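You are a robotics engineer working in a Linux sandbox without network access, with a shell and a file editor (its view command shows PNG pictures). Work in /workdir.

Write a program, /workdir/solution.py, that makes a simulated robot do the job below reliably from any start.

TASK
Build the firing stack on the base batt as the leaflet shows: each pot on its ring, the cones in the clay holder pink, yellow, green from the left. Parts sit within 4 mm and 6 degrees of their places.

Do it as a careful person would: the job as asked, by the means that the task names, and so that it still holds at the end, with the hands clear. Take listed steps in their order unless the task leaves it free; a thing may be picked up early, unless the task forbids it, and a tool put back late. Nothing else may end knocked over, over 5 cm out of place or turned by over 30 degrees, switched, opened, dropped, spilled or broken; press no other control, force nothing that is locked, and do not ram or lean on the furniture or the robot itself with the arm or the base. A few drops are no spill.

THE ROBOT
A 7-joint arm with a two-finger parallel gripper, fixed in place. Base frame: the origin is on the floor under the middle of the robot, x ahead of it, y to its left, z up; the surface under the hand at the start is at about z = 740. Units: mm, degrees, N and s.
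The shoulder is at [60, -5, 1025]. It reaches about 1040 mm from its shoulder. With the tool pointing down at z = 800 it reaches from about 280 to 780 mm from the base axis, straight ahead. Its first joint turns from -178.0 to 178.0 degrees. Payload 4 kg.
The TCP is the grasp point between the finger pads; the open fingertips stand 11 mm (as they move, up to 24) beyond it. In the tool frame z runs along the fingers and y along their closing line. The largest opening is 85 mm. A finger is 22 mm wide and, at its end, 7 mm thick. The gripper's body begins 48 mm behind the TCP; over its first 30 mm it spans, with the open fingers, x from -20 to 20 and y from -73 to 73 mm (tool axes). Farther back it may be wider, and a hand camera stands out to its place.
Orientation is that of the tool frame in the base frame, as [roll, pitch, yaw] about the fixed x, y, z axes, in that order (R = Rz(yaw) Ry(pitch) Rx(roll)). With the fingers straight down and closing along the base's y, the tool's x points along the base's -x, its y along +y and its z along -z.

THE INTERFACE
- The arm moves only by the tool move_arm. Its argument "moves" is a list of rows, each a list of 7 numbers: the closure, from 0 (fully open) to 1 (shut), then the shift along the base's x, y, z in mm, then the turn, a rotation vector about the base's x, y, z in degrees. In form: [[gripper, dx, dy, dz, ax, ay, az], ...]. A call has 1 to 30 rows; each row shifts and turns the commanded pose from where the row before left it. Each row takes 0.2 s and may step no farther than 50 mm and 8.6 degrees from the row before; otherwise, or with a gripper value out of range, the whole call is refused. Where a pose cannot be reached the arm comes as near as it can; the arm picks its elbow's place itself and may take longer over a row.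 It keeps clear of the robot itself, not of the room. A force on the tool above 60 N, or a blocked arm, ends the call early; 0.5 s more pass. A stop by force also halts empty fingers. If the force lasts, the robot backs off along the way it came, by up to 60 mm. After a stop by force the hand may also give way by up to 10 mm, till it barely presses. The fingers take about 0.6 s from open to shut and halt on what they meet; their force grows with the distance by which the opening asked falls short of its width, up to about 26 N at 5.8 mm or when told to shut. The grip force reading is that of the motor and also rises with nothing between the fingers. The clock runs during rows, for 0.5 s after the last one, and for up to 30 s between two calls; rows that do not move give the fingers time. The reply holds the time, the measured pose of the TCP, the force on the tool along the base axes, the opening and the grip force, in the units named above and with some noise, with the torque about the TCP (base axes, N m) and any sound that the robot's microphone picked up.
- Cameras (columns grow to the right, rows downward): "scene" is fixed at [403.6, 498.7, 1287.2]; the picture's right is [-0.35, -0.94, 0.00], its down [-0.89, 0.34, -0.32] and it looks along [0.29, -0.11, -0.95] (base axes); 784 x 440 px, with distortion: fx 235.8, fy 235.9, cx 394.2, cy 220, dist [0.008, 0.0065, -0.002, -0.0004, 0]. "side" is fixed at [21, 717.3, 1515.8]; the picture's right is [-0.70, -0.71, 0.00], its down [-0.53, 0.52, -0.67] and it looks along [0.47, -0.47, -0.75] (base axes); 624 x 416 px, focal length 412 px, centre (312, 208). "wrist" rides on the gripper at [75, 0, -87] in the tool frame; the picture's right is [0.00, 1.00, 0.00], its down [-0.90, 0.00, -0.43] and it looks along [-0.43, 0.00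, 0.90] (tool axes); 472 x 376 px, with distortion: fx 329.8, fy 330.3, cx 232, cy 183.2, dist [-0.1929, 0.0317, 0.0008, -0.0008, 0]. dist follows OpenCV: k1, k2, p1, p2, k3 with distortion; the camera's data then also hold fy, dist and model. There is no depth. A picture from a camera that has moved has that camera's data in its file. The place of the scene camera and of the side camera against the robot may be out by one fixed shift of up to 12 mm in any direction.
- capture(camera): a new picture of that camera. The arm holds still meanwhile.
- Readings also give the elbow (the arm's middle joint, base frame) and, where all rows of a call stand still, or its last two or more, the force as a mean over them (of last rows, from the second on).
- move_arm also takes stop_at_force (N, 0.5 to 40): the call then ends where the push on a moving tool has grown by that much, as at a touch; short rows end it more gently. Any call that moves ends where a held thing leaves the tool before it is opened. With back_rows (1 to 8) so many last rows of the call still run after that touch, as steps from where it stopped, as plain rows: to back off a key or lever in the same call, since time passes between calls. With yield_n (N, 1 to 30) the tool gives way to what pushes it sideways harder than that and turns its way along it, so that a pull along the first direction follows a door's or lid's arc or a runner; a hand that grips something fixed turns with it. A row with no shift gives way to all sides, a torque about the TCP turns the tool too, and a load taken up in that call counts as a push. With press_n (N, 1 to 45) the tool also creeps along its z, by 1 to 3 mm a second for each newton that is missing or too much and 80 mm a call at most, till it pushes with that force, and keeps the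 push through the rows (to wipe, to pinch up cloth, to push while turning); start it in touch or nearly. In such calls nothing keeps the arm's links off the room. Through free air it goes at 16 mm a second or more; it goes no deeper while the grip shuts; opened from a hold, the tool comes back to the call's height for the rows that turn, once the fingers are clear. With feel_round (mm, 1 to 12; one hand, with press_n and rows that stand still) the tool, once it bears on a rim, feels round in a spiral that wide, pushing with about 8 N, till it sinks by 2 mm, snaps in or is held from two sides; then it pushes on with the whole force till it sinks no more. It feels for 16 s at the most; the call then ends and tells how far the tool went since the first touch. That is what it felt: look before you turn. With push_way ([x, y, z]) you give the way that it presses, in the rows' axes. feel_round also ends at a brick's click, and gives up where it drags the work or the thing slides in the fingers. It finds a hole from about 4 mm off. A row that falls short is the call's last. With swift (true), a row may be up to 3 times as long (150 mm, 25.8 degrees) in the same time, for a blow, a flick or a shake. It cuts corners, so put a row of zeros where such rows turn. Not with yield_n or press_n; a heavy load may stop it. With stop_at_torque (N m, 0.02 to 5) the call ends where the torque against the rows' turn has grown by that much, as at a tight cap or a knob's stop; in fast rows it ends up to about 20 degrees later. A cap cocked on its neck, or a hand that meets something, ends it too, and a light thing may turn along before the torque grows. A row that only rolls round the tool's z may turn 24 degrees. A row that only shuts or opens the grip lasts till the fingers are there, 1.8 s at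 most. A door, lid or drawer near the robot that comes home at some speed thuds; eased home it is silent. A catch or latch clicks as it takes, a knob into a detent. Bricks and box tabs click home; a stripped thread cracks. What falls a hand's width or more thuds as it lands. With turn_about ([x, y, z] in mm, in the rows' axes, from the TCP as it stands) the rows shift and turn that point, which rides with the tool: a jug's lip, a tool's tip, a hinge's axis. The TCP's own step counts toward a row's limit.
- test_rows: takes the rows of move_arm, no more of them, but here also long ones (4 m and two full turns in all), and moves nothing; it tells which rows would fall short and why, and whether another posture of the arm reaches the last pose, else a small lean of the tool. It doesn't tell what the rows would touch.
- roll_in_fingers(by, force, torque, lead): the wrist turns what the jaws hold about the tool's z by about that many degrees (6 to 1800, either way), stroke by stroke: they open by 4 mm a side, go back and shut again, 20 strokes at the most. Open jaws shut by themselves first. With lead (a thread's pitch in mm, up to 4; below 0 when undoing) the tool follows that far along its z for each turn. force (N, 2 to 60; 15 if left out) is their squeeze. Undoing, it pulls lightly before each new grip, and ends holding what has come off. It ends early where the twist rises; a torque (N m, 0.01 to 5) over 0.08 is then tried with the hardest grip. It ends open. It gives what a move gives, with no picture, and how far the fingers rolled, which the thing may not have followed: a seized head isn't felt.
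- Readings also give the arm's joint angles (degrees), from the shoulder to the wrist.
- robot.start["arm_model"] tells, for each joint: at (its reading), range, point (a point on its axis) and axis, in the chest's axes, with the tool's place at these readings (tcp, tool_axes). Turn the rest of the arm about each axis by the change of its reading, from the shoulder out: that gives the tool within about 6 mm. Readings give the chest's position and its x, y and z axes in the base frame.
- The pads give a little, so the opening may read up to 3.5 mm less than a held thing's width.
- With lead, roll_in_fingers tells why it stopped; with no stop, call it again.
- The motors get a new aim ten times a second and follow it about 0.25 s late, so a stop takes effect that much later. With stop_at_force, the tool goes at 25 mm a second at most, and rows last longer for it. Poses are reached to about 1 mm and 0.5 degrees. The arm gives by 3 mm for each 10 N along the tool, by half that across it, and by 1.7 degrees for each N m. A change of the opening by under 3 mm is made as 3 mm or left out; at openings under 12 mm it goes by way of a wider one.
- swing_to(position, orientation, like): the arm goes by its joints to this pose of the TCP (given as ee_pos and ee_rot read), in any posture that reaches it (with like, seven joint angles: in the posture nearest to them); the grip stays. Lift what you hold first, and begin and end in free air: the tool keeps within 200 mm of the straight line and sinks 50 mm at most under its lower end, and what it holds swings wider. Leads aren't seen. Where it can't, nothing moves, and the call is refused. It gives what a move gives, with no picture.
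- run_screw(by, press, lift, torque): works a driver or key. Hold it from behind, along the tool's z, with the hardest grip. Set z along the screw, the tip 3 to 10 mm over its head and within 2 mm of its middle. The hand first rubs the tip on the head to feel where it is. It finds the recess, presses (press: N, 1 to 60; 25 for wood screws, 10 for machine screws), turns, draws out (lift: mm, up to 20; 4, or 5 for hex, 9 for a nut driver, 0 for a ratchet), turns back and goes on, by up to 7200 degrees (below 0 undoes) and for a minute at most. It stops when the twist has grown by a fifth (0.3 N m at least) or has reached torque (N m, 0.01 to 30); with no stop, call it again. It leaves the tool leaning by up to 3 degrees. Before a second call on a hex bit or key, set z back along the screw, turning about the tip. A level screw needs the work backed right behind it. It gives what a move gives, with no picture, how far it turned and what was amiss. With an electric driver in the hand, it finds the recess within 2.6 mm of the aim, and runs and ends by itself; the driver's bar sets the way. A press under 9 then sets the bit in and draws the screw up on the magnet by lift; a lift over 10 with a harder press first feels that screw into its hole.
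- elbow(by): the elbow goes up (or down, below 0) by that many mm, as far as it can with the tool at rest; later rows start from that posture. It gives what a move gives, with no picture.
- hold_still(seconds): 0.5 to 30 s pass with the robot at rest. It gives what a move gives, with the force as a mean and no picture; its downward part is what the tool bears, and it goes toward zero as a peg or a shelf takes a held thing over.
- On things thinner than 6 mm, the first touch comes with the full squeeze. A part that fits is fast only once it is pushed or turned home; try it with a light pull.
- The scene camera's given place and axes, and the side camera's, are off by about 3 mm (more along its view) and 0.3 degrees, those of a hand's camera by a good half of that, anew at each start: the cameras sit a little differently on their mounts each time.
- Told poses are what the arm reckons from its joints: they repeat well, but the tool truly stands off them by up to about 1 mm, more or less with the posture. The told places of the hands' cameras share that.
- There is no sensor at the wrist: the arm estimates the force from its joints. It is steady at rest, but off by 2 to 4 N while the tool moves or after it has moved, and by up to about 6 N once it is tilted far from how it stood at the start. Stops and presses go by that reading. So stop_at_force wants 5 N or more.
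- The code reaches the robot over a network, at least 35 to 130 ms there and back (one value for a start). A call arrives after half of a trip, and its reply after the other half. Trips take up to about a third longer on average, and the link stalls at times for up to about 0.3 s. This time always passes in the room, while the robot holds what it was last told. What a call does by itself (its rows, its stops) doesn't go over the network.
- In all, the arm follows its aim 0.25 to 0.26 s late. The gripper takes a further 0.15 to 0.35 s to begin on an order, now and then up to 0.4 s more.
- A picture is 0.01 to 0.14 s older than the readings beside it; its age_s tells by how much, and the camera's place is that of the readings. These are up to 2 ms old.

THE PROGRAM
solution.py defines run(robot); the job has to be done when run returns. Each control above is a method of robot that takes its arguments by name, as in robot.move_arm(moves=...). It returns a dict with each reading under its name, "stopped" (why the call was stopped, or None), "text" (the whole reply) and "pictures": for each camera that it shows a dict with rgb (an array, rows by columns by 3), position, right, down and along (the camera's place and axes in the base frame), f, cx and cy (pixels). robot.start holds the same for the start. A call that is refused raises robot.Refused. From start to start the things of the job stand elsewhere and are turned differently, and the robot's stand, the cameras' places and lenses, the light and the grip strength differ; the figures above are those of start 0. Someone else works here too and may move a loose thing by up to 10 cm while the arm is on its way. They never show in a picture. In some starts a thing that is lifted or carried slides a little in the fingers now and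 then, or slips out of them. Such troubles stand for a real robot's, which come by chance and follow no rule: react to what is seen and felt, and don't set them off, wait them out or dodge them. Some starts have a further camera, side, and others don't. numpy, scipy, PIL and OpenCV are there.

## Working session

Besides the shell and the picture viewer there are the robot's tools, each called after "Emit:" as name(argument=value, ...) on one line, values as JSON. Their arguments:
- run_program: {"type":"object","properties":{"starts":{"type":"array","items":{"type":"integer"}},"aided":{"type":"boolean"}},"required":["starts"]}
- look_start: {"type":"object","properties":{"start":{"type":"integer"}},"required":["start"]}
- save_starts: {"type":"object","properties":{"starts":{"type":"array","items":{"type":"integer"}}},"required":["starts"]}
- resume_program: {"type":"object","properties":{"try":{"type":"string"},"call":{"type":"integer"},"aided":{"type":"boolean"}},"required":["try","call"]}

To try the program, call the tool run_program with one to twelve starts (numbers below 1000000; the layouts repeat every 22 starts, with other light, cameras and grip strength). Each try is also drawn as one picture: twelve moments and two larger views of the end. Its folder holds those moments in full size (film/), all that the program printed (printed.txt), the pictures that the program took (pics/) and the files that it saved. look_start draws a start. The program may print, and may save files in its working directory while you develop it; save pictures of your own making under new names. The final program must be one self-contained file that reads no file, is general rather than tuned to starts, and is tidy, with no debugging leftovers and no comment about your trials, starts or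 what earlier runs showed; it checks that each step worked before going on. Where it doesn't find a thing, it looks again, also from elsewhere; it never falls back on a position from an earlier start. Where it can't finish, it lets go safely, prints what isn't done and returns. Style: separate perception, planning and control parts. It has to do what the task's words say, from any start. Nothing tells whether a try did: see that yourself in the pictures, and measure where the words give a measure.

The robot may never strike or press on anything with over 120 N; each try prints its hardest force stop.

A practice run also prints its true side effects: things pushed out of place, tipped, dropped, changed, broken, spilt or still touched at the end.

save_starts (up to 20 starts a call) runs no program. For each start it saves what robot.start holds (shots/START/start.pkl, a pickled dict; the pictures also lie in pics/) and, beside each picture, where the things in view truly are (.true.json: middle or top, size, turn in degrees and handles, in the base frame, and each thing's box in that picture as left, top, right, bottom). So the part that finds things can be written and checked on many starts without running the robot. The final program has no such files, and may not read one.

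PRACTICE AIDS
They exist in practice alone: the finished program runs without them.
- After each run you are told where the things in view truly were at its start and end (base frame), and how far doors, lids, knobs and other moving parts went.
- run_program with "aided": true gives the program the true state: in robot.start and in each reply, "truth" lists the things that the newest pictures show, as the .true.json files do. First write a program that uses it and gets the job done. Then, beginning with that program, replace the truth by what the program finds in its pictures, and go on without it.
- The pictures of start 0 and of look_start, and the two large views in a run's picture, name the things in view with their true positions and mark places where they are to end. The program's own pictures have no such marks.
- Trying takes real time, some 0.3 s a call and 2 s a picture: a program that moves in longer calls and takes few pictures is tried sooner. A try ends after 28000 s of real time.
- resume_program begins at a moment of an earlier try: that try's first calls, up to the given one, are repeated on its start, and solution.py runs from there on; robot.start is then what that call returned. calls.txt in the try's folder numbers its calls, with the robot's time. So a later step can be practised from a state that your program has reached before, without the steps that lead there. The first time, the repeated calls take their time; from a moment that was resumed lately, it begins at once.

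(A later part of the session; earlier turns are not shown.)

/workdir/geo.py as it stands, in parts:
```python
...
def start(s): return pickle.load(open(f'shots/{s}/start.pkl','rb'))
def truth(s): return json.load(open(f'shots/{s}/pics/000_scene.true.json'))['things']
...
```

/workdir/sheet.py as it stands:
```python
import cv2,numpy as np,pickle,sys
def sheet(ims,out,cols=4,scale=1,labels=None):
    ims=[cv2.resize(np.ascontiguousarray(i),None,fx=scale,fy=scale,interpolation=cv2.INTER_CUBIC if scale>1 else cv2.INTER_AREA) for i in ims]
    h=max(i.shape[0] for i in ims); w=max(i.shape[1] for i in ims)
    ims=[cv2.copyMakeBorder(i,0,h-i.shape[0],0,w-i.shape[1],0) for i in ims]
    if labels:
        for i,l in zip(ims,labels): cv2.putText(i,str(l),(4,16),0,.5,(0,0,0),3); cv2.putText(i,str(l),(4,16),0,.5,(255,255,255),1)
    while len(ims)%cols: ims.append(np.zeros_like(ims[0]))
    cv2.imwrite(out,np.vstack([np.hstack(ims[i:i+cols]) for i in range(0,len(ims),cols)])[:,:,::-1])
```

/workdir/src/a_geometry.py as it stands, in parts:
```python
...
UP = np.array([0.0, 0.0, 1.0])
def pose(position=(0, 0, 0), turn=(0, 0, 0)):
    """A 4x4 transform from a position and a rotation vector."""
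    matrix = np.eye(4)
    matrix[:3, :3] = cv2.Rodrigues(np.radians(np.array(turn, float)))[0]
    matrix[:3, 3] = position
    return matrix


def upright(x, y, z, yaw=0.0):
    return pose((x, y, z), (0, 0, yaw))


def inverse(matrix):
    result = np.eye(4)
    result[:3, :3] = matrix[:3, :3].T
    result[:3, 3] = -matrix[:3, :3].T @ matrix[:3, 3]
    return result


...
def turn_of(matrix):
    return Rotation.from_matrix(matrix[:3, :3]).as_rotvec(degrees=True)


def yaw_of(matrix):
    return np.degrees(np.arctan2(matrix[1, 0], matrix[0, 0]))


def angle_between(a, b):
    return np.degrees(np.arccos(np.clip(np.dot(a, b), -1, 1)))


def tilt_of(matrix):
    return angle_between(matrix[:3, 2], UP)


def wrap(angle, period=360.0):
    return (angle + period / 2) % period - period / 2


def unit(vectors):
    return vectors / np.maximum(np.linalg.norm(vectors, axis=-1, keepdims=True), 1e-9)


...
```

View /workdir/v/scenes0.png

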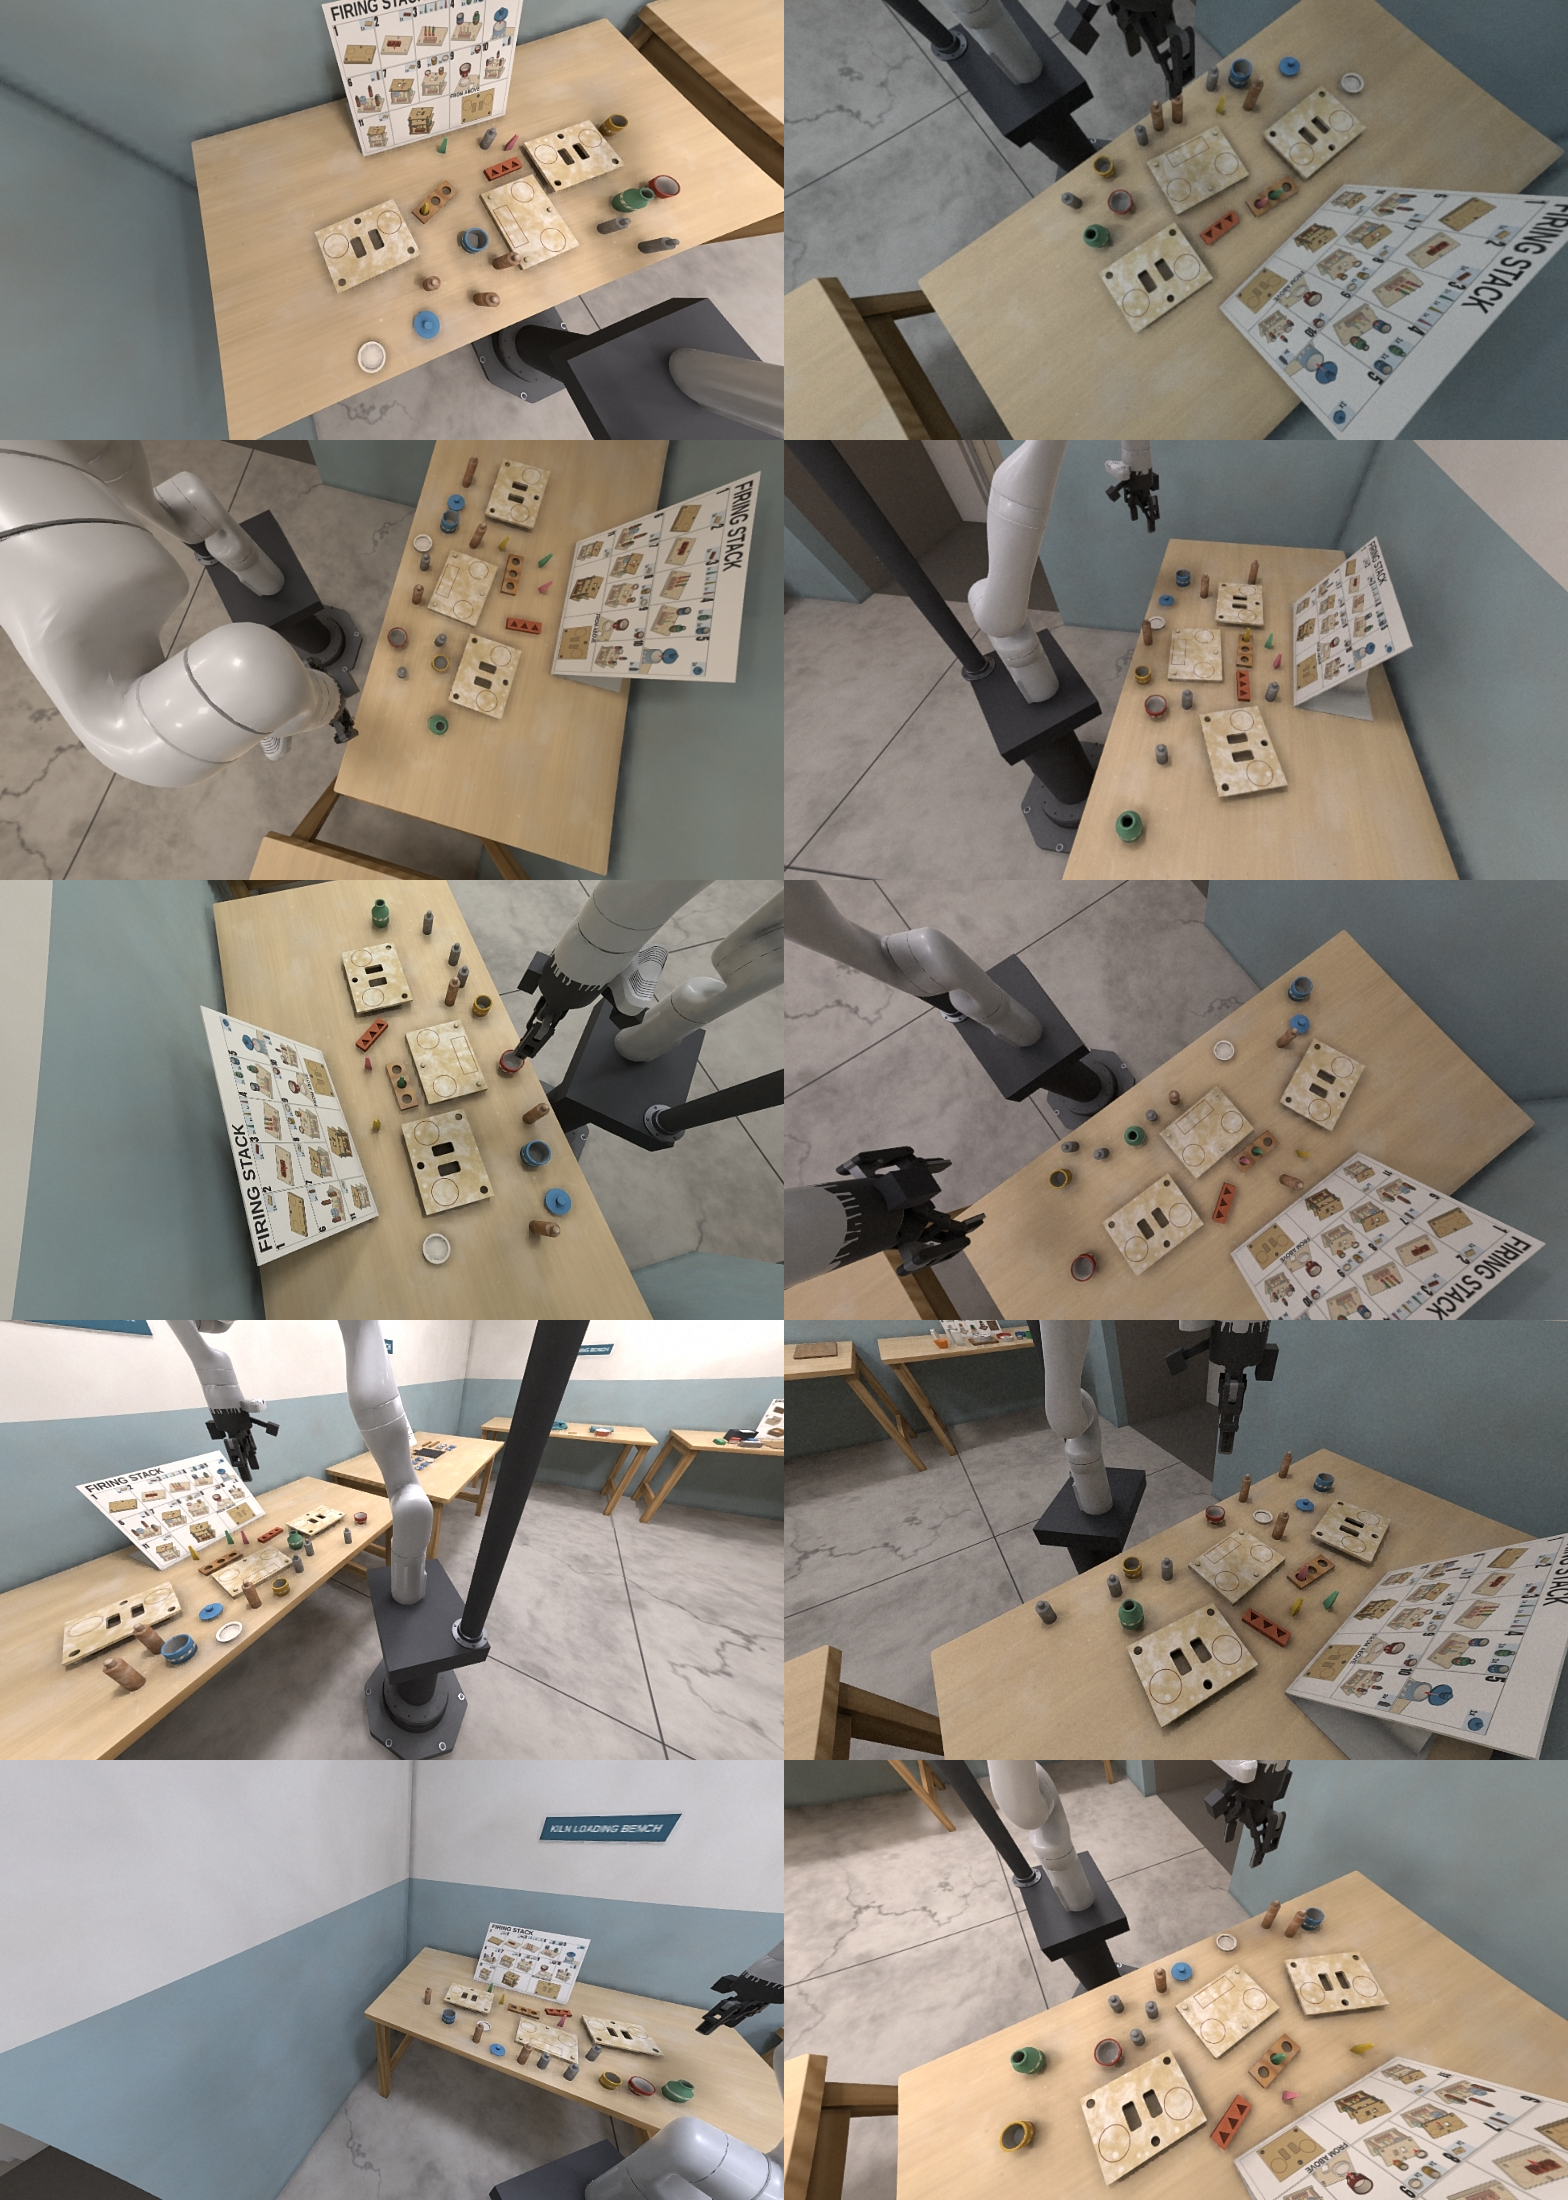

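```bash
cd /workdir && ls runs/003_start0/pics && python3 -c "
import pickle,cv2,numpy as np
from sheet import sheet
L=pickle.load(open('runs/003_start0/log.pkl','rb'))
print([t for t,o in L])
"; cat runs/003_start0/solution.py | tail -30
```

```text
000_scene.json
000_scene.png
000_side.json
000_side.png
000_wrist.json
000_wrist.png
002_wrist.json
002_wrist.png
005_wrist.json
005_wrist.png
007_wrist.json
007_wrist.png
009_wrist.json
009_wrist.png
011_wrist.json
011_wrist.png
013_wrist.json
013_wrist.png
016_wrist.json
016_wrist.png
018_wrist.json
018_wrist.png
020_wrist.json
020_wrist.png
022_wrist.json
022_wrist.png
025_wrist.json
025_wrist.png
027_wrist.json
027_wrist.png
029_wrist.json
029_wrist.png
031_wrist.json
031_wrist.png
034_wrist.json
034_wrist.png
036_wrist.json
036_wrist.png
['all', '215_160', '215_80', '215_0', '215_-80', '215_-160', '135_-160', '135_-80', '135_0', '135_80', '135_160', '55_160', '55_80', '55_0', '55_-80', '55_-160']
        rows=[[s.g,*(d/n),*(rv/n)]]*n+[[s.g,0,0,0,0,0,0]]*hold
        for i in range(0,len(rows),30):
            s.last=s.r.move_arm(moves=[[float(x) for x in r] for r in rows[i:i+30]],**kw)
            if s.last['stopped']: break
        s.p,s.R=p,R
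        if s.last['stopped']:
            print('STOP',s.last['stopped']); s.p=np.array(s.last['ee_pos'],float); s.R=Rot.from_euler('xyz',s.last['ee_rot'],degrees=True).as_matrix()
        return s.last
    def snap(s,tag='',cam='wrist'):
        o=s.r.capture(camera=cam); s.log.append((tag,o)); return o
    def view(s,target,yaw,pitch,dist):
        "pitch: camera's angle from straight down"
        R=Rot.from_euler('z',yaw,degrees=True).as_matrix()@Rot.from_euler('y',-(pitch-25.5),degrees=True).as_matrix()@np.diag([-1.,1,-1])
        al=R@np.array([-.4305,0,.9026]); c=np.array(target)-al*dist
        return c-R@CAM,R
    def save(s,n='log.pkl'): pickle.dump(s.log,open(n,'wb'))
def run(robot):
    import os,sys,time
    print(os.getcwd(), os.listdir('.'), sys.version, os.cpu_count())
    a=Arm(robot)
    b0=np.array([755,243,745.]); up=np.array([np.cos(np.radians(63)),0,np.sin(np.radians(63))]); left=np.array([0,1.,0])
    p,R=a.view(b0+up*150,0,55,420)
    o=a.go(p,R); print(o['text']); print(o.keys(), o['pictures'].keys())
    o=a.snap('all'); print(o['text']); print(o.keys())
    for v in (215,135,55):
        for h in ((160,80,0,-80,-160) if v!=135 else (-160,-80,0,80,160)):
            p,R=a.view(b0+up*(v+20)+left*h,0,55,190)
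            o=a.go(p,R); print(v,h,p,o['ee_pos'],o['t'])
            a.snap(f'{v}_{h}')
    a.save()
```

```bash
cd /workdir && python3 -c "
import pickle,cv2,numpy as np
from sheet import sheet
L=dict(pickle.load(open('runs/003_start0/log.pkl','rb')))
sheet([L[k]['pictures']['wrist']['rgb'] for k in ['215_80','215_0','215_-160','135_80','135_0','135_-160','55_160','55_80','55_0']],'v/a.png',cols=3,scale=1.2)
"
```

```text
(no output)
```

View /workdir/v/a.png

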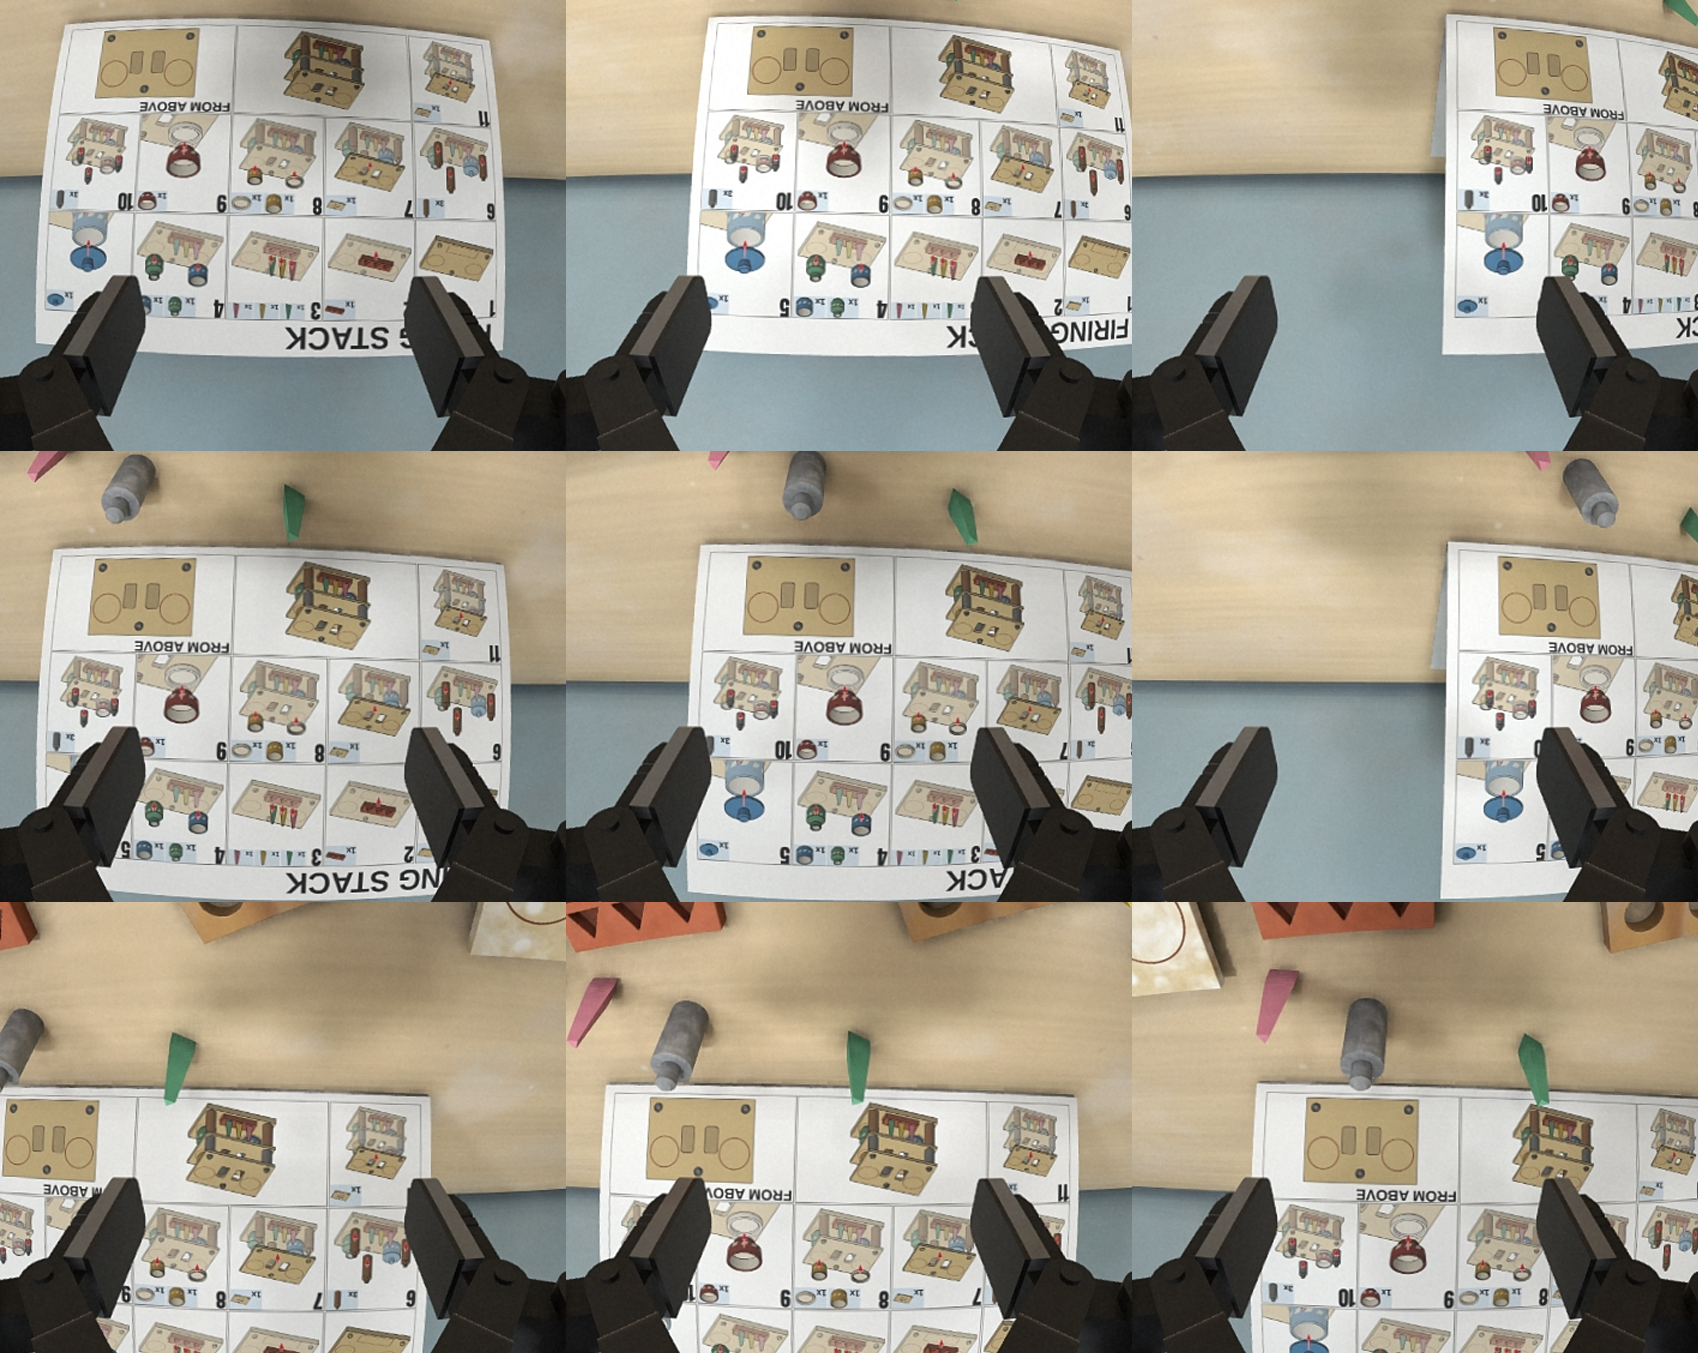

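```bash
cd /workdir && python3 -c "
import numpy as np,geo
np.set_printoptions(suppress=True,precision=0,linewidth=200)
w=lambda a:(a+180)%360-180
for s in range(20):
    st=geo.start(s); T=geo.truth(s); sh=np.array(st['arm_model']['joints'][1]['point']) if 0 else np.array([60,-5])
    def pol(t): d=np.array(t['centre'][:2])-sh; return np.degrees(np.arctan2(d[1],d[0])),np.hypot(*d)
    b=[t for t in T if t['name']=='base batt'][0]; az,r=pol(b)
    a0,r0=pol({'centre':st['ee_pos']})
    o=f'{s:2d} batt az {az:4.0f} r {r:3.0f} yaw-az {w(b[\"yaw\"]-az+90):4.0f} | start az {w(a0-az):4.0f} r {r0:3.0f} z {st[\"ee_pos\"][2]:.0f} q7 {st[\"joint angles\"][6]:4.0f} |'
    for t in T:
        if t['name'] in('slotted shelf','cone holder'):
            a,rr=pol(t); o+=f' {t[\"name\"][-6:]} r {rr:3.0f} rel {w(t[\"yaw\"]-a+90):4.0f}'
    print(o)
print(st['arm_model']); print(st['chest position'])
"
```

```text
 0 batt az   20 r 419 yaw-az -109 | start az  -39 r 404 z 1078 q7 -154 |  shelf r 704 rel  -44  shelf r 507 rel    6 holder r 553 rel  -10
 1 batt az  -71 r 530 yaw-az  -29 | start az   -0 r 433 z 997 q7 -108 |  shelf r 755 rel  -36  shelf r 637 rel    1 holder r 654 rel  -12
 2 batt az  -32 r 581 yaw-az  -20 | start az  -50 r 442 z 983 q7  -98 |  shelf r 806 rel  -40  shelf r 689 rel    4 holder r 765 rel   90
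 3 batt az  -21 r 436 yaw-az  -19 | start az   41 r 488 z 1001 q7  144 |  shelf r 665 rel  -39  shelf r 541 rel   29 holder r 544 rel   -5
 4 batt az   35 r 488 yaw-az   10 | start az   12 r 413 z 1018 q7  131 |  shelf r 579 rel  -16  shelf r 689 rel   31 holder r 670 rel  -35
 5 batt az  -67 r 569 yaw-az  -21 | start az  -43 r 388 z 1067 q7  -70 |  shelf r 817 rel  -20  shelf r 617 rel    1 holder r 707 rel   20
 6 batt az  -24 r 503 yaw-az  -27 | start az   -6 r 432 z 1067 q7 -139 |  shelf r 730 rel  -53  shelf r 535 rel   14 holder r 602 rel    2
 7 batt az  -23 r 462 yaw-az  -18 | start az   -5 r 404 z 1084 q7 -144 |  shelf r 738 rel  -30  shelf r 546 rel   -1 holder r 594 rel  -86
 8 batt az  -29 r 481 yaw-az  -19 | start az  -37 r 450 z 1005 q7 -113 |  shelf r 719 rel  -38  shelf r 617 rel   21 holder r 663 rel -168
 9 batt az  -68 r 549 yaw-az  -14 | start az   28 r 443 z 979 q7 -135 |  shelf r 746 rel  -60  shelf r 613 rel    6 holder r 714 rel -165
10 batt az  -65 r 475 yaw-az  -25 | start az  -28 r 454 z 1052 q7  -82 |  shelf r 773 rel  -41  shelf r 573 rel    3 holder r 655 rel   22
11 batt az   -0 r 413 yaw-az   89 | start az  -37 r 403 z 1063 q7 -137 |  shelf r 607 rel  -20  shelf r 665 rel   29 holder r 616 rel   -7
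12 batt az   12 r 419 yaw-az  -20 | start az  -21 r 483 z 980 q7 -151 |  shelf r 643 rel  -31  shelf r 581 rel   12 holder r 593 rel -111
13 batt az  -24 r 456 yaw-az  -19 | start az    2 r 402 z 1067 q7 -151 |  shelf r 660 rel  -39  shelf r 530 rel   18 holder r 618 rel  -12
14 batt az  -71 r 497 yaw-az  -18 | start az  -32 r 380 z 1060 q7  -77 |  shelf r 720 rel  -33  shelf r 564 rel    7 holder r 682 rel   -7
15 batt az  -10 r 509 yaw-az  -37 | start az  -30 r 493 z 997 q7 -132 |  shelf r 743 rel  -50  shelf r 522 rel   -6 holder r 583 rel  -22
16 batt az  -15 r 543 yaw-az  -33 | start az  -59 r 435 z 994 q7 -106 |  shelf r 782 rel  -37  shelf r 555 rel   -6 holder r 672 rel  -27
17 batt az   45 r 472 yaw-az   10 | start az    4 r 421 z 1055 q7  132 |  shelf r 657 rel  -22  shelf r 639 rel   11 holder r 645 rel   89
18 batt az  -66 r 494 yaw-az  -27 | start az   21 r 496 z 984 q7 -131 |  shelf r 723 rel  -37  shelf r 615 rel    4 holder r 614 rel  121
19 batt az   44 r 481 yaw-az    2 | start az   48 r 379 z 1068 q7   88 |  shelf r 600 rel  -20  shelf r 657 rel   14 holder r 619 rel  -15
{'at': [92.1, 9.01, 0.07, 92.53, -0.06, 78.4, 87.96], 'range': [[-175.0, 175.0], [-126.0, 126.0], [-175.0, 175.0], [2.0, 145.0], [-175.0, 175.0], [-117.0, 117.0], [-175.0, 175.0]], 'point': [[60.0, 0.0, -128.4], [65.4, 0.2, 0.0], [70.5, 33.3, 207.8], [63.0, 66.0, 415.6], [49.3, 269.9, 373.9], [45.5, 373.6, 352.7], [45.1, 373.8, 185.3]], 'axis': [[0.0, 0.0, 1.0], [-0.9993, -0.0367, 0.0], [0.0058, -0.1565, -0.9877], [-0.9994, -0.0356, -0.0002], [0.0348, -0.9792, 0.2], [-0.9994, -0.0353, 0.0008], [0.0009, -0.0012, 1.0]], 'slides': [False, False, False, False, False, False, False], 'tcp': [45.0, 374.0, 43.2], 'tool_axes': [[-1.0, 0.0003, 0.0009], [0.0003, 1.0, 0.0012], [-0.0009, 0.0012, -1.0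]]}
[-0.0, -0.1, 1024.8]
```

```bash
cd /workdir && cat > src/d_kinematics.py <<'EOF'
# ======================================================================================
# Planning: the arm
# ======================================================================================

TOOL_DOWN = np.diag([-1.0, 1.0, -1.0, 1.0])
UPPER_ARM, FOREARM, WRIST_TO_TCP = 420.8, 314.4, 309.0


def tool_pose(position, yaw, lean=0.0):
    """The fingers point down, the camera looks toward `yaw`; a lean raises the camera's side."""
    return upright(*position, yaw) @ pose(turn=(0, lean, 0)) @ TOOL_DOWN


class Kinematics:
    """What the arm reaches with its elbow up, and paths that swing round its shoulder."""

    def __init__(self, start):
        foot, shoulder = start["arm_model"]["point"][:2]
        self.shoulder = np.array(start["chest position"]) + (foot[0], foot[1], shoulder[2])

    def polar(self, tool):
        """Azimuth, radius, height, spin (0..360, 180 in the wrist's middle) and lean of a pose."""
        offset = tool[:3, 3] - self.shoulder
        azimuth = np.degrees(np.arctan2(offset[1], offset[0]))
        local = upright(0, 0, 0, -azimuth) @ tool @ TOOL_DOWN
        lean = unit(np.cross(UP, local[:3, 2])) * tilt_of(local)
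        spin = yaw_of(pose(turn=-lean) @ local) % 360
        return np.array([azimuth, np.hypot(*offset[:2]), tool[2, 3], spin, *lean[:2]])

    def from_polar(self, azimuth, radius, height, spin, lean_x=0.0, lean_y=0.0):
        base = upright(*self.shoulder[:2], 0, azimuth)
        return base @ pose((radius, 0, height), (lean_x, lean_y, 0)) @ tool_pose((0, 0, 0), spin)

    def posture(self, tool):
        """The distance from shoulder to wrist, the wrist's bend and its roll."""
        along = tool[:3, 2]
        wrist = tool[:3, 3] - WRIST_TO_TCP * along - self.shoulder
        span = np.linalg.norm(wrist)
        cosine = (span ** 2 + FOREARM ** 2 - UPPER_ARM ** 2) / (2 * span * FOREARM)
        slope = np.arcsin(wrist[2] / span) - np.arccos(np.clip(cosine, -1, 1))
        outward = unit(wrist * (1, 1, 0))
        forearm = outward * np.cos(slope) + UP * np.sin(slope)
        hinge = unit(np.cross(along, forearm))
        bend = angle_between(forearm, along) * np.sign(np.dot(hinge, np.cross(outward, UP)))
        return span, bend, np.degrees(np.arctan2(-hinge @ tool[:3, 0], hinge @ tool[:3, 1]))

    def swing(self, start, end, spin=None):
        """Poses from start to end round the shoulder; `spin` tells how far the wrist is wound."""
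        first, last = self.polar(start), self.polar(end)
        if spin is not None:
            first[3] = spin + wrap(first[3] - spin)
        return [self.from_polar(*(first + (last - first) * k)) for k in np.linspace(0, 1, 25)]
EOF
cat > src/f_arm.py <<'EOF'
# ======================================================================================
# Control: moving the arm
# ======================================================================================

FULL_OPENING = 85.0


def between(start, end, fraction):
    result = pose(turn=turn_of(end @ inverse(start)) * fraction) @ start
    result[:3, 3] = start[:3, 3] + (end[:3, 3] - start[:3, 3]) * fraction
    return result


def paced(path, step, turn):
    """Poses along a path, one for each row, that start and end gently."""
    legs = [max(np.linalg.norm(b[:3, 3] - a[:3, 3]) / step, np.linalg.norm(turn_of(b @ inverse(a))) / turn, 1e-6)
            for a, b in zip(path, path[1:])]
    marks = np.concatenate([[0], np.cumsum(legs)])
    count = int(np.ceil(marks[-1] + min(marks[-1], 1.5)))
    speeds = np.minimum(np.minimum(np.arange(count), np.arange(count)[::-1]) + 1, 2.5) / 2.5
    while marks[-1] > speeds.sum():
        speeds = np.insert(speeds, len(speeds) // 2, 1.0)
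    places = np.interp(np.cumsum(speeds) / speeds.sum() * marks[-1], marks, np.arange(len(path)))
    legs = np.minimum(places.astype(int), len(path) - 2)
    return [between(path[leg], path[leg + 1], place - leg) for leg, place in zip(legs, places)]


class Arm:
    """Turns poses into rows, and keeps track of the commanded pose that rows start from."""

    def __init__(self, robot):
        self.robot = robot
        self.reading = robot.start
        self.aim = self.tool
        self.opening = FULL_OPENING

    @property
    def tool(self):
        turn = Rotation.from_euler("xyz", self.reading["ee_rot"], degrees=True)
        return pose(self.reading["ee_pos"], turn.as_rotvec(degrees=True))

    @property
    def width(self):
        return self.reading["width"]

    @property
    def spin(self):
        return self.reading["joint angles"][6] + 180

    def send(self, poses, **options):
        """Runs one row for each pose. Returns whether the arm got through them."""
        for first in range(0, len(poses), 30):
            rows, closure = [], float(np.clip(1 - self.opening / FULL_OPENING, 0, 1))
            for target in poses[first:first + 30]:
                step = [*(target[:3, 3] - self.aim[:3, 3]), *turn_of(target @ inverse(self.aim))]
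                rows.append([closure] + [round(float(value), 3) for value in step])
                self.aim = target
            self.reading = self.robot.move_arm(moves=rows, **options)
            if self.reading["stopped"] or "out of reach" in self.reading["text"]:
                self.aim = self.tool
                return False
        self.aim = between(self.aim, self.tool, 0.3)
        return True

    def follow(self, path, step=45.0, turn=8.2, **options):
        poses = paced([self.aim, *path], step, turn)
        return self.send(poses + poses[-1:], **options)

    def set_opening(self, opening):
        self.opening = opening
        self.send([self.aim])

    def picture(self):
        return self.robot.capture(camera="wrist")["pictures"]["wrist"]
EOF
cat > main_survey.py <<'EOF'
import pickle
def run(robot):
    arm=Arm(robot); K=Kinematics(robot.start); log=[]
    T=robot.start['truth']; T=T['things'] if isinstance(T,dict) else T
    b=[t for t in T if t['name']=='base batt'][0]
    az=K.polar(tool_pose(b['centre'],0))[0]
    def go(t):
        ok=arm.follow(K.swing(arm.aim,t,arm.spin)[1:])
        print(ok,arm.reading['t'],np.round(K.polar(arm.tool)),np.round(K.posture(arm.tool)),np.round(arm.reading['joint angles']))
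    def snap(tag):
        log.append((tag,arm.picture(),{k:v for k,v in arm.reading.items() if k not in('pictures','truth')}))
    arm.opening=0
    order=[(90,a) for a in (-80,-58,-36,-14,8,30,52)]+[(270,a) for a in (70,48,26,4,-18,-40)]
    for spin,a in order:
        go(K.from_polar(az+a,540,1090,spin)); snap(('survey',spin,a))
    arm.opening=85
    for spin,lean,d in ((280,0,300),(200,0,220),(150,20,260),(80,0,240)):
        t=tool_pose((0,0,0),az+spin,lean); ax=t[:3,:3]@np.array([-.25,0,.968]); t[:3,3]=np.array(b['centre'])-ax*d-t[:3,:3]@np.array([75,0,-87])
        go(t); snap(('batt',spin,lean))
    pickle.dump(dict(log=log,truth=T,start={k:v for k,v in robot.start.items() if k!='pictures'}),open('log.pkl','wb'))
EOF
cat src/a_geometry.py src/d_kinematics.py src/f_arm.py main_survey.py > solution.py
```

```text
(no output)
```

Emit:
run_program(starts=[0,1,2], aided=true)

```text
start 0: the program ran to its end; ended at 46 s after 34 calls; force stops 0; side effects: none; picture: runs/007_start0/film.png
truly, at the start (base frame, mm): base batt middle [454.0, 137.0, 752.0], turned -179.0 degrees; tall kiln prop middle [385.0, 250.0, 787.0], turned 96.0 degrees; tall kiln prop middle [399.0, 419.0, 787.0], turned 133.0 degrees; tall kiln prop middle [331.0, 327.0, 787.0], turned 175.0 degrees; short kiln prop middle [683.0, 128.0, 773.0], turned -43.0 degrees; short kiln prop middle [369.0, -25.0, 773.0], turned -177.0 degrees; short kiln prop middle [297.0, -84.0, 773.0], turned -41.0 degrees; slotted shelf middle [534.0, 516.0, 762.0], turned -86.0 degrees; slotted shelf middle [565.0, -55.0, 762.0], turned -90.0 degrees; cone holder middle [598.0, 121.0, 747.0], turned -87.0 degrees; firing cone middle [654.0, 77.0, 769.0], turned -97.0 degrees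; firing cone middle [565.0, 361.0, 769.0], turned -67.0 degrees; firing cone middle [706.0, 244.0, 769.0], turned 117.0 degrees; salt jar middle [451.0, 286.0, 761.0], turned -160.0 degrees; salt jar lid middle [326.0, 456.0, 753.0], turned -148.0 degrees; bud vase middle [406.0, -101.0, 773.0], turned 12.0 degrees
truly, at the end (base frame, mm): base batt middle [454.0, 137.0, 752.0], turned -179.0 degrees; tall kiln prop middle [385.0, 250.0, 787.0], turned 96.0 degrees; tall kiln prop middle [399.0, 419.0, 787.0], turned 133.0 degrees; tall kiln prop middle [331.0, 327.0, 787.0], turned 175.0 degrees; short kiln prop middle [683.0, 128.0, 773.0], turned -43.0 degrees; short kiln prop middle [369.0, -25.0, 773.0], turned -177.0 degrees; short kiln prop middle [297.0, -84.0, 773.0], turned -41.0 degrees; slotted shelf middle [534.0, 516.0, 762.0], turned -86.0 degrees; slotted shelf middle [565.0, -55.0, 762.0], turned -90.0 degrees; cone holder middle [598.0, 121.0, 747.0], turned -87.0 degrees; firing cone middle [654.0, 77.0, 769.0], turned -97.0 degrees; firing cone middle [565.0, 361.0, 769.0], turned -67.0 degrees; firing cone middle [706.0, 244.0, 769.0], turned 117.0 degrees; salt jar middle [451.0, 286.0, 761.0], turned -160.0 degrees; salt jar lid middle [326.0, 456.0, 753.0], turned -148.0 degrees; bud vase middle [406.0, -101.0, 773.0], turned 12.0 degrees
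True 2.8 [ -61.  540. 1090.   90.   -0.   -0.] [657.  94. -90.] [-47.  34.  29.  55. -16.  95. -80.]
True 5.1 [ -39.  540. 1090.   90.   -0.   -0.] [657.  93. -90.] [-28.  33.  24.  55. -12.  94. -82.]
True 7.4 [ -17.  540. 1090.   90.    0.    0.] [657.  94. -90.] [ -9.  33.  18.  54. -10.  94. -84.]
True 9.6 [   5.  539. 1090.   90.    0.   -0.] [655.  93. -90.] [ 10.  32.  12.  55.  -6.  94. -86.]
True 11.9 [  27.  540. 1090.   90.   -0.    0.] [658.  94. -90.] [ 30.  32.   6.  54.  -3.  94. -88.]
True 14.2 [  49.  540. 1090.   90.    0.   -0.] [657.  93. -90.] [ 48.  32.  -3.  54.   2.  93. -91.]
True 16.5 [  71.  540. 1090.   90.   -0.    0.] [658.  94. -90.] [ 67.  33.  -8.  53.   5.  94. -93.]
True 22.6 [  89.  540. 1090.  270.   -0.   -0.] [657.  93.  90.] [ 69.  40. -50.  53.  30.  98.  72.]
True 24.9 [  67.  540. 1090.  270.    0.    0.] [658.  94.  90.] [ 47.  39. -48.  52.  28.  98.  73.]
True 27.1 [  45.  540. 1090.  270.   -0.   -0.] [656.  93.  90.] [ 27.  38. -43.  53.  25.  96.  75.]
True 29.4 [  23.  539. 1090.  270.    0.    0.] [656.  93.  90.] [  6.  37. -39.  53.  22.  96.  77.]
True 31.7 [1.00e+00 5.40e+02 1.09e+03 2.70e+02 0.00e+00 0.00e+00] [658.  94.  90.] [-13.  36. -33.  52.  19.  96.  78.]
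True 34.0 [ -21.  540. 1090.  270.   -0.   -0.] [657.  94.  90.] [-34.  35. -29.  53.  16.  95.  80.]
True 37.1 [ 19. 417. 956. 280.  -0.   0.] [482.  60. 100.] [-12.  27. -45.  98.  21.  64.  80.]
True 40.3 [ 18. 399. 878. 201.   0.  -0.] [430.  45.  21.] [  2.  26. -21. 109.  12.  46.   9.]
True 43.0 [ 25. 362. 903. 145. -11. -16.] [329.  29. -73.] [ 41.  11.   5. 129.  29.  29. -71.]
True 46.1 [ 21. 420. 897.  78.   0.   0.] [ 458.   51. -102.] [ 30.  25.  12. 105.  -7.  51. -95.]

start 1: the program ran to its end; ended at 48 s after 34 calls; force stops 0; side effects: none; picture: runs/007_start1/film.png
truly, at the start (base frame, mm): base batt middle [229.0, -507.0, 752.0], turned 170.0 degrees; tall kiln prop middle [442.0, -457.0, 787.0], turned 65.0 degrees; tall kiln prop middle [229.0, -354.0, 787.0], turned 24.0 degrees; tall kiln prop middle [279.0, -368.0, 787.0], turned 81.0 degrees; short kiln prop middle [406.0, -353.0, 773.0], turned -2.0 degrees; short kiln prop middle [-49.0, -387.0, 773.0], turned 56.0 degrees; short kiln prop middle [174.0, -360.0, 773.0], turned -17.0 degrees; slotted shelf middle [505.0, -615.0, 762.0], turned 180.0 degrees; slotted shelf middle [-5.0, -639.0, 762.0], turned 175.0 degrees; cone holder middle [177.0, -648.0, 747.0], turned 178.0 degrees; firing cone middle [283.0, -668.0, 769.0], turned 172.0 degrees; firing cone middle [379.0, -421.0, 769.0], turned -81.0 degrees; firing cone middle [323.0, -673.0, 769.0], turned 172.0 degrees; salt jar middle [472.0, -384.0, 761.0], turned 140.0 degrees; salt jar lid middle [598.0, -443.0, 753.0], turned 141.0 degrees; bud vase middle [-52.0, -490.0, 773.0], turned -161.0 degrees
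truly, at the end (base frame, mm): base batt middle [229.0, -507.0, 752.0], turned 170.0 degrees; tall kiln prop middle [442.0, -457.0, 787.0], turned 65.0 degrees; tall kiln prop middle [229.0, -354.0, 787.0], turned 24.0 degrees; tall kiln prop middle [279.0, -368.0, 787.0], turned 81.0 degrees; short kiln prop middle [406.0, -353.0, 773.0], turned -2.0 degrees; short kiln prop middle [-49.0, -387.0, 773.0], turned 56.0 degrees; short kiln prop middle [174.0, -360.0, 773.0], turned -17.0 degrees; slotted shelf middle [505.0, -615.0, 762.0], turned 180.0 degrees; slotted shelf middle [-5.0, -639.0, 762.0], turned 175.0 degrees; cone holder middle [177.0, -648.0, 747.0], turned 178.0 degrees; firing cone middle [283.0, -668.0, 769.0], turned 172.0 degrees; firing cone middle [379.0, -421.0, 769.0], turned -81.0 degrees; firing cone middle [323.0, -673.0, 769.0], turned 172.0 degrees; salt jar middle [472.0, -384.0, 761.0], turned 140.0 degrees; salt jar lid middle [598.0, -443.0, 753.0], turned 141.0 degrees; bud vase middle [-52.0, -490.0, 773.0], turned -161.0 degrees
True 4.4 [-152.  540. 1090.   90.   -0.    0.] [658.  94. -90.] [-139.   34.   28.   54.  -15.   95.  -80.]
True 6.6 [-130.  540. 1090.   90.   -0.    0.] [657.  93. -90.] [-120.   33.   21.   55.  -11.   94.  -83.]
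True 8.9 [-108.  540. 1090.   90.   -0.   -0.] [657.  94. -90.] [-101.   33.   14.   54.   -8.   94.  -85.]
True 11.1 [ -86.  540. 1090.   90.   -0.   -0.] [657.  94. -90.] [-82.  32.   8.  54.  -4.  94. -87.]
True 13.4 [ -64.  540. 1090.   90.    0.    0.] [657.  94. -90.] [-64.  33.   1.  54.  -1.  94. -89.]
True 15.7 [ -42.  540. 1091.   90.   -0.   -0.] [657.  94. -90.] [-43.  32.  -4.  54.   2.  94. -91.]
True 17.9 [ -20.  540. 1090.   90.   -0.    0.] [658.  94. -90.] [-24.  33. -10.  53.   6.  94. -93.]
True 24.0 [  -2.  540. 1090.  270.   -0.   -0.] [657.  93.  90.] [-23.  40. -53.  53.  32.  99.  72.]
True 26.2 [ -24.  540. 1090.  270.    0.    0.] [658.  94.  90.] [-44.  40. -49.  52.  29.  98.  73.]
True 28.5 [ -46.  540. 1090.  270.   -0.    0.] [657.  93.  90.] [-64.  38. -45.  53.  26.  97.  74.]
True 30.7 [ -68.  540. 1090.  270.    0.    0.] [657.  94.  90.] [-85.  38. -41.  53.  24.  97.  76.]
True 33.0 [ -90.  540. 1090.  270.   -0.   -0.] [655.  93.  90.] [-106.   36.  -36.   54.   21.   95.   77.]
True 35.2 [-111.  540. 1090.  270.    0.    0.] [657.  94.  90.] [-126.   36.  -32.   53.   18.   96.   79.]
True 38.4 [-72. 535. 956. 280.  -0.  -0.] [586.  70. 100.] [-94.  41. -43.  74.  28.  75.  79.]
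True 41.7 [-72. 515. 878. 201.   0.   0.] [541.  57.  21.] [-85.  39. -21.  86.  15.  58.   8.]
True 44.3 [-68. 479. 903. 146. -11. -17.] [431.  34. -62.] [-57.  24.   3. 110.  23.  33. -60.]
True 47.4 [-70. 538. 897.  78.  -0.   0.] [ 567.   62. -102.] [-64.  38.  10.  80.  -7.  62. -96.]

start 2: the program ran to its end; ended at 47 s after 34 calls; force stops 0; side effects: none; picture: runs/007_start2/film.png
truly, at the start (base frame, mm): base batt middle [555.0, -309.0, 752.0], turned -142.0 degrees; tall kiln prop middle [417.0, -272.0, 787.0], turned -147.0 degrees; tall kiln prop middle [662.0, -204.0, 787.0], turned -44.0 degrees; tall kiln prop middle [753.0, -13.0, 787.0], turned 98.0 degrees; short kiln prop middle [410.0, -416.0, 773.0], turned -77.0 degrees; short kiln prop middle [270.0, -442.0, 773.0], turned -31.0 degrees; short kiln prop middle [491.0, -192.0, 773.0], turned -121.0 degrees; slotted shelf middle [856.0, -134.0, 762.0], turned -139.0 degrees; slotted shelf middle [467.0, -561.0, 762.0], turned -140.0 degrees; cone holder middle [647.0, -496.0, 747.0], turned -40.0 degrees; firing cone middle [755.0, -428.0, 769.0], turned 25.0 degrees; firing cone middle [725.0, -259.0, 769.0], turned 147.0 degrees; firing cone middle [803.0, -363.0, 769.0], turned -121.0 degrees; salt jar middle [624.0, -113.0, 761.0], turned -132.0 degrees; salt jar lid middle [685.0, -58.0, 753.0], turned 65.0 degrees; bud vase middle [285.0, -610.0, 773.0], turned -134.0 degrees
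truly, at the end (base frame, mm): base batt middle [555.0, -309.0, 752.0], turned -142.0 degrees; tall kiln prop middle [417.0, -272.0, 787.0], turned -147.0 degrees; tall kiln prop middle [662.0, -204.0, 787.0], turned -44.0 degrees; tall kiln prop middle [753.0, -13.0, 787.0], turned 98.0 degrees; short kiln prop middle [410.0, -416.0, 773.0], turned -77.0 degrees; short kiln prop middle [270.0, -442.0, 773.0], turned -31.0 degrees; short kiln prop middle [491.0, -192.0, 773.0], turned -121.0 degrees; slotted shelf middle [856.0, -134.0, 762.0], turned -139.0 degrees; slotted shelf middle [467.0, -561.0, 762.0], turned -140.0 degrees; cone holder middle [647.0, -496.0, 747.0], turned -40.0 degrees; firing cone middle [755.0, -428.0, 769.0], turned 25.0 degrees; firing cone middle [725.0, -259.0, 769.0], turned 147.0 degrees; firing cone middle [803.0, -363.0, 769.0], turned -121.0 degrees; salt jar middle [624.0, -113.0, 761.0], turned -132.0 degrees; salt jar lid middle [685.0, -58.0, 753.0], turned 65.0 degrees; bud vase middle [285.0, -610.0, 773.0], turned -134.0 degrees
True 2.6 [-112.  540. 1090.   90.    0.   -0.] [656.  93. -90.] [-107.   32.   11.   54.   -6.   94.  -86.]
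True 4.9 [ -90.  540. 1090.   90.   -0.    0.] [657.  93. -90.] [-88.  32.   5.  54.  -2.  94. -89.]
True 7.3 [ -68.  540. 1090.   90.   -0.   -0.] [656.  93. -90.] [-69.  32.  -2.  54.   1.  93. -91.]
True 9.6 [ -46.  540. 1090.   90.    0.    0.] [658.  94. -90.] [-50.  33.  -9.  53.   4.  94. -93.]
True 12.0 [ -24.  539. 1090.   90.    0.    0.] [657.  94. -90.] [-31.  34. -15.  53.   8.  94. -95.]
True 14.4 [  -2.  540. 1090.   90.    0.   -0.] [657.  93. -90.] [-12.  34. -21.  54.  12.  94. -97.]
True 16.7 [  20.  539. 1090.   90.   -0.    0.] [656.  93. -90.] [  8.  35. -26.  53.  15.  95. -99.]
True 22.8 [  38.  540. 1090.  270.    0.    0.] [657.  94.  90.] [ 14.  44. -66.  52.  41. 102.  67.]
True 25.2 [  16.  540. 1090.  270.   -0.   -0.] [657.  94.  90.] [ -8.  44. -65.  52.  40. 102.  67.]
True 27.6 [  -6.  540. 1090.  270.    0.   -0.] [657.  93.  90.] [-29.  43. -62.  52.  38. 101.  68.]
True 29.9 [ -28.  540. 1090.  270.   -0.   -0.] [657.  93.  90.] [-51.  42. -60.  52.  36. 100.  69.]
True 32.3 [ -50.  540. 1090.  270.    0.   -0.] [656.  93.  90.] [-72.  41. -56.  53.  34.  99.  70.]
True 34.6 [ -72.  540. 1090.  270.   -0.    0.] [657.  94.  90.] [-93.  40. -53.  52.  32.  99.  71.]
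True 37.9 [-32. 584. 956. 280.  -0.   0.] [632.  76. 100.] [-54.  52. -57.  61.  42.  86.  76.]
True 41.2 [-33. 565. 877. 201.  -0.   0.] [588.  62.  21.] [-52.  49. -39.  74.  31.  68.  -1.]
True 44.0 [-28. 527. 903. 147. -11. -17.] [473.  37. -57.] [-34.  30. -20. 101.  37.  41. -70.]
True 47.1 [-30. 587. 898.  78.  -0.  -0.] [ 614.   68. -102.] [ -36.   45.  -10.   67.    8.   68. -107.]
```

```bash
cd /workdir; ls runs
```

```text
002_start1
003_start0
004_start0
005_start0
006_start0
007_start0
007_start1
007_start2
```

```bash
cd /workdir && python3 -c "
import pickle,cv2,numpy as np
from sheet import sheet
L=pickle.load(open('runs/007_start2/log.pkl','rb'))['log']
sheet([p['rgb'] for t,p,r in L[:16]],'v/a.png',cols=4,scale=.9,labels=[t for t,p,r in L])
"
```

```text
(no output)
```

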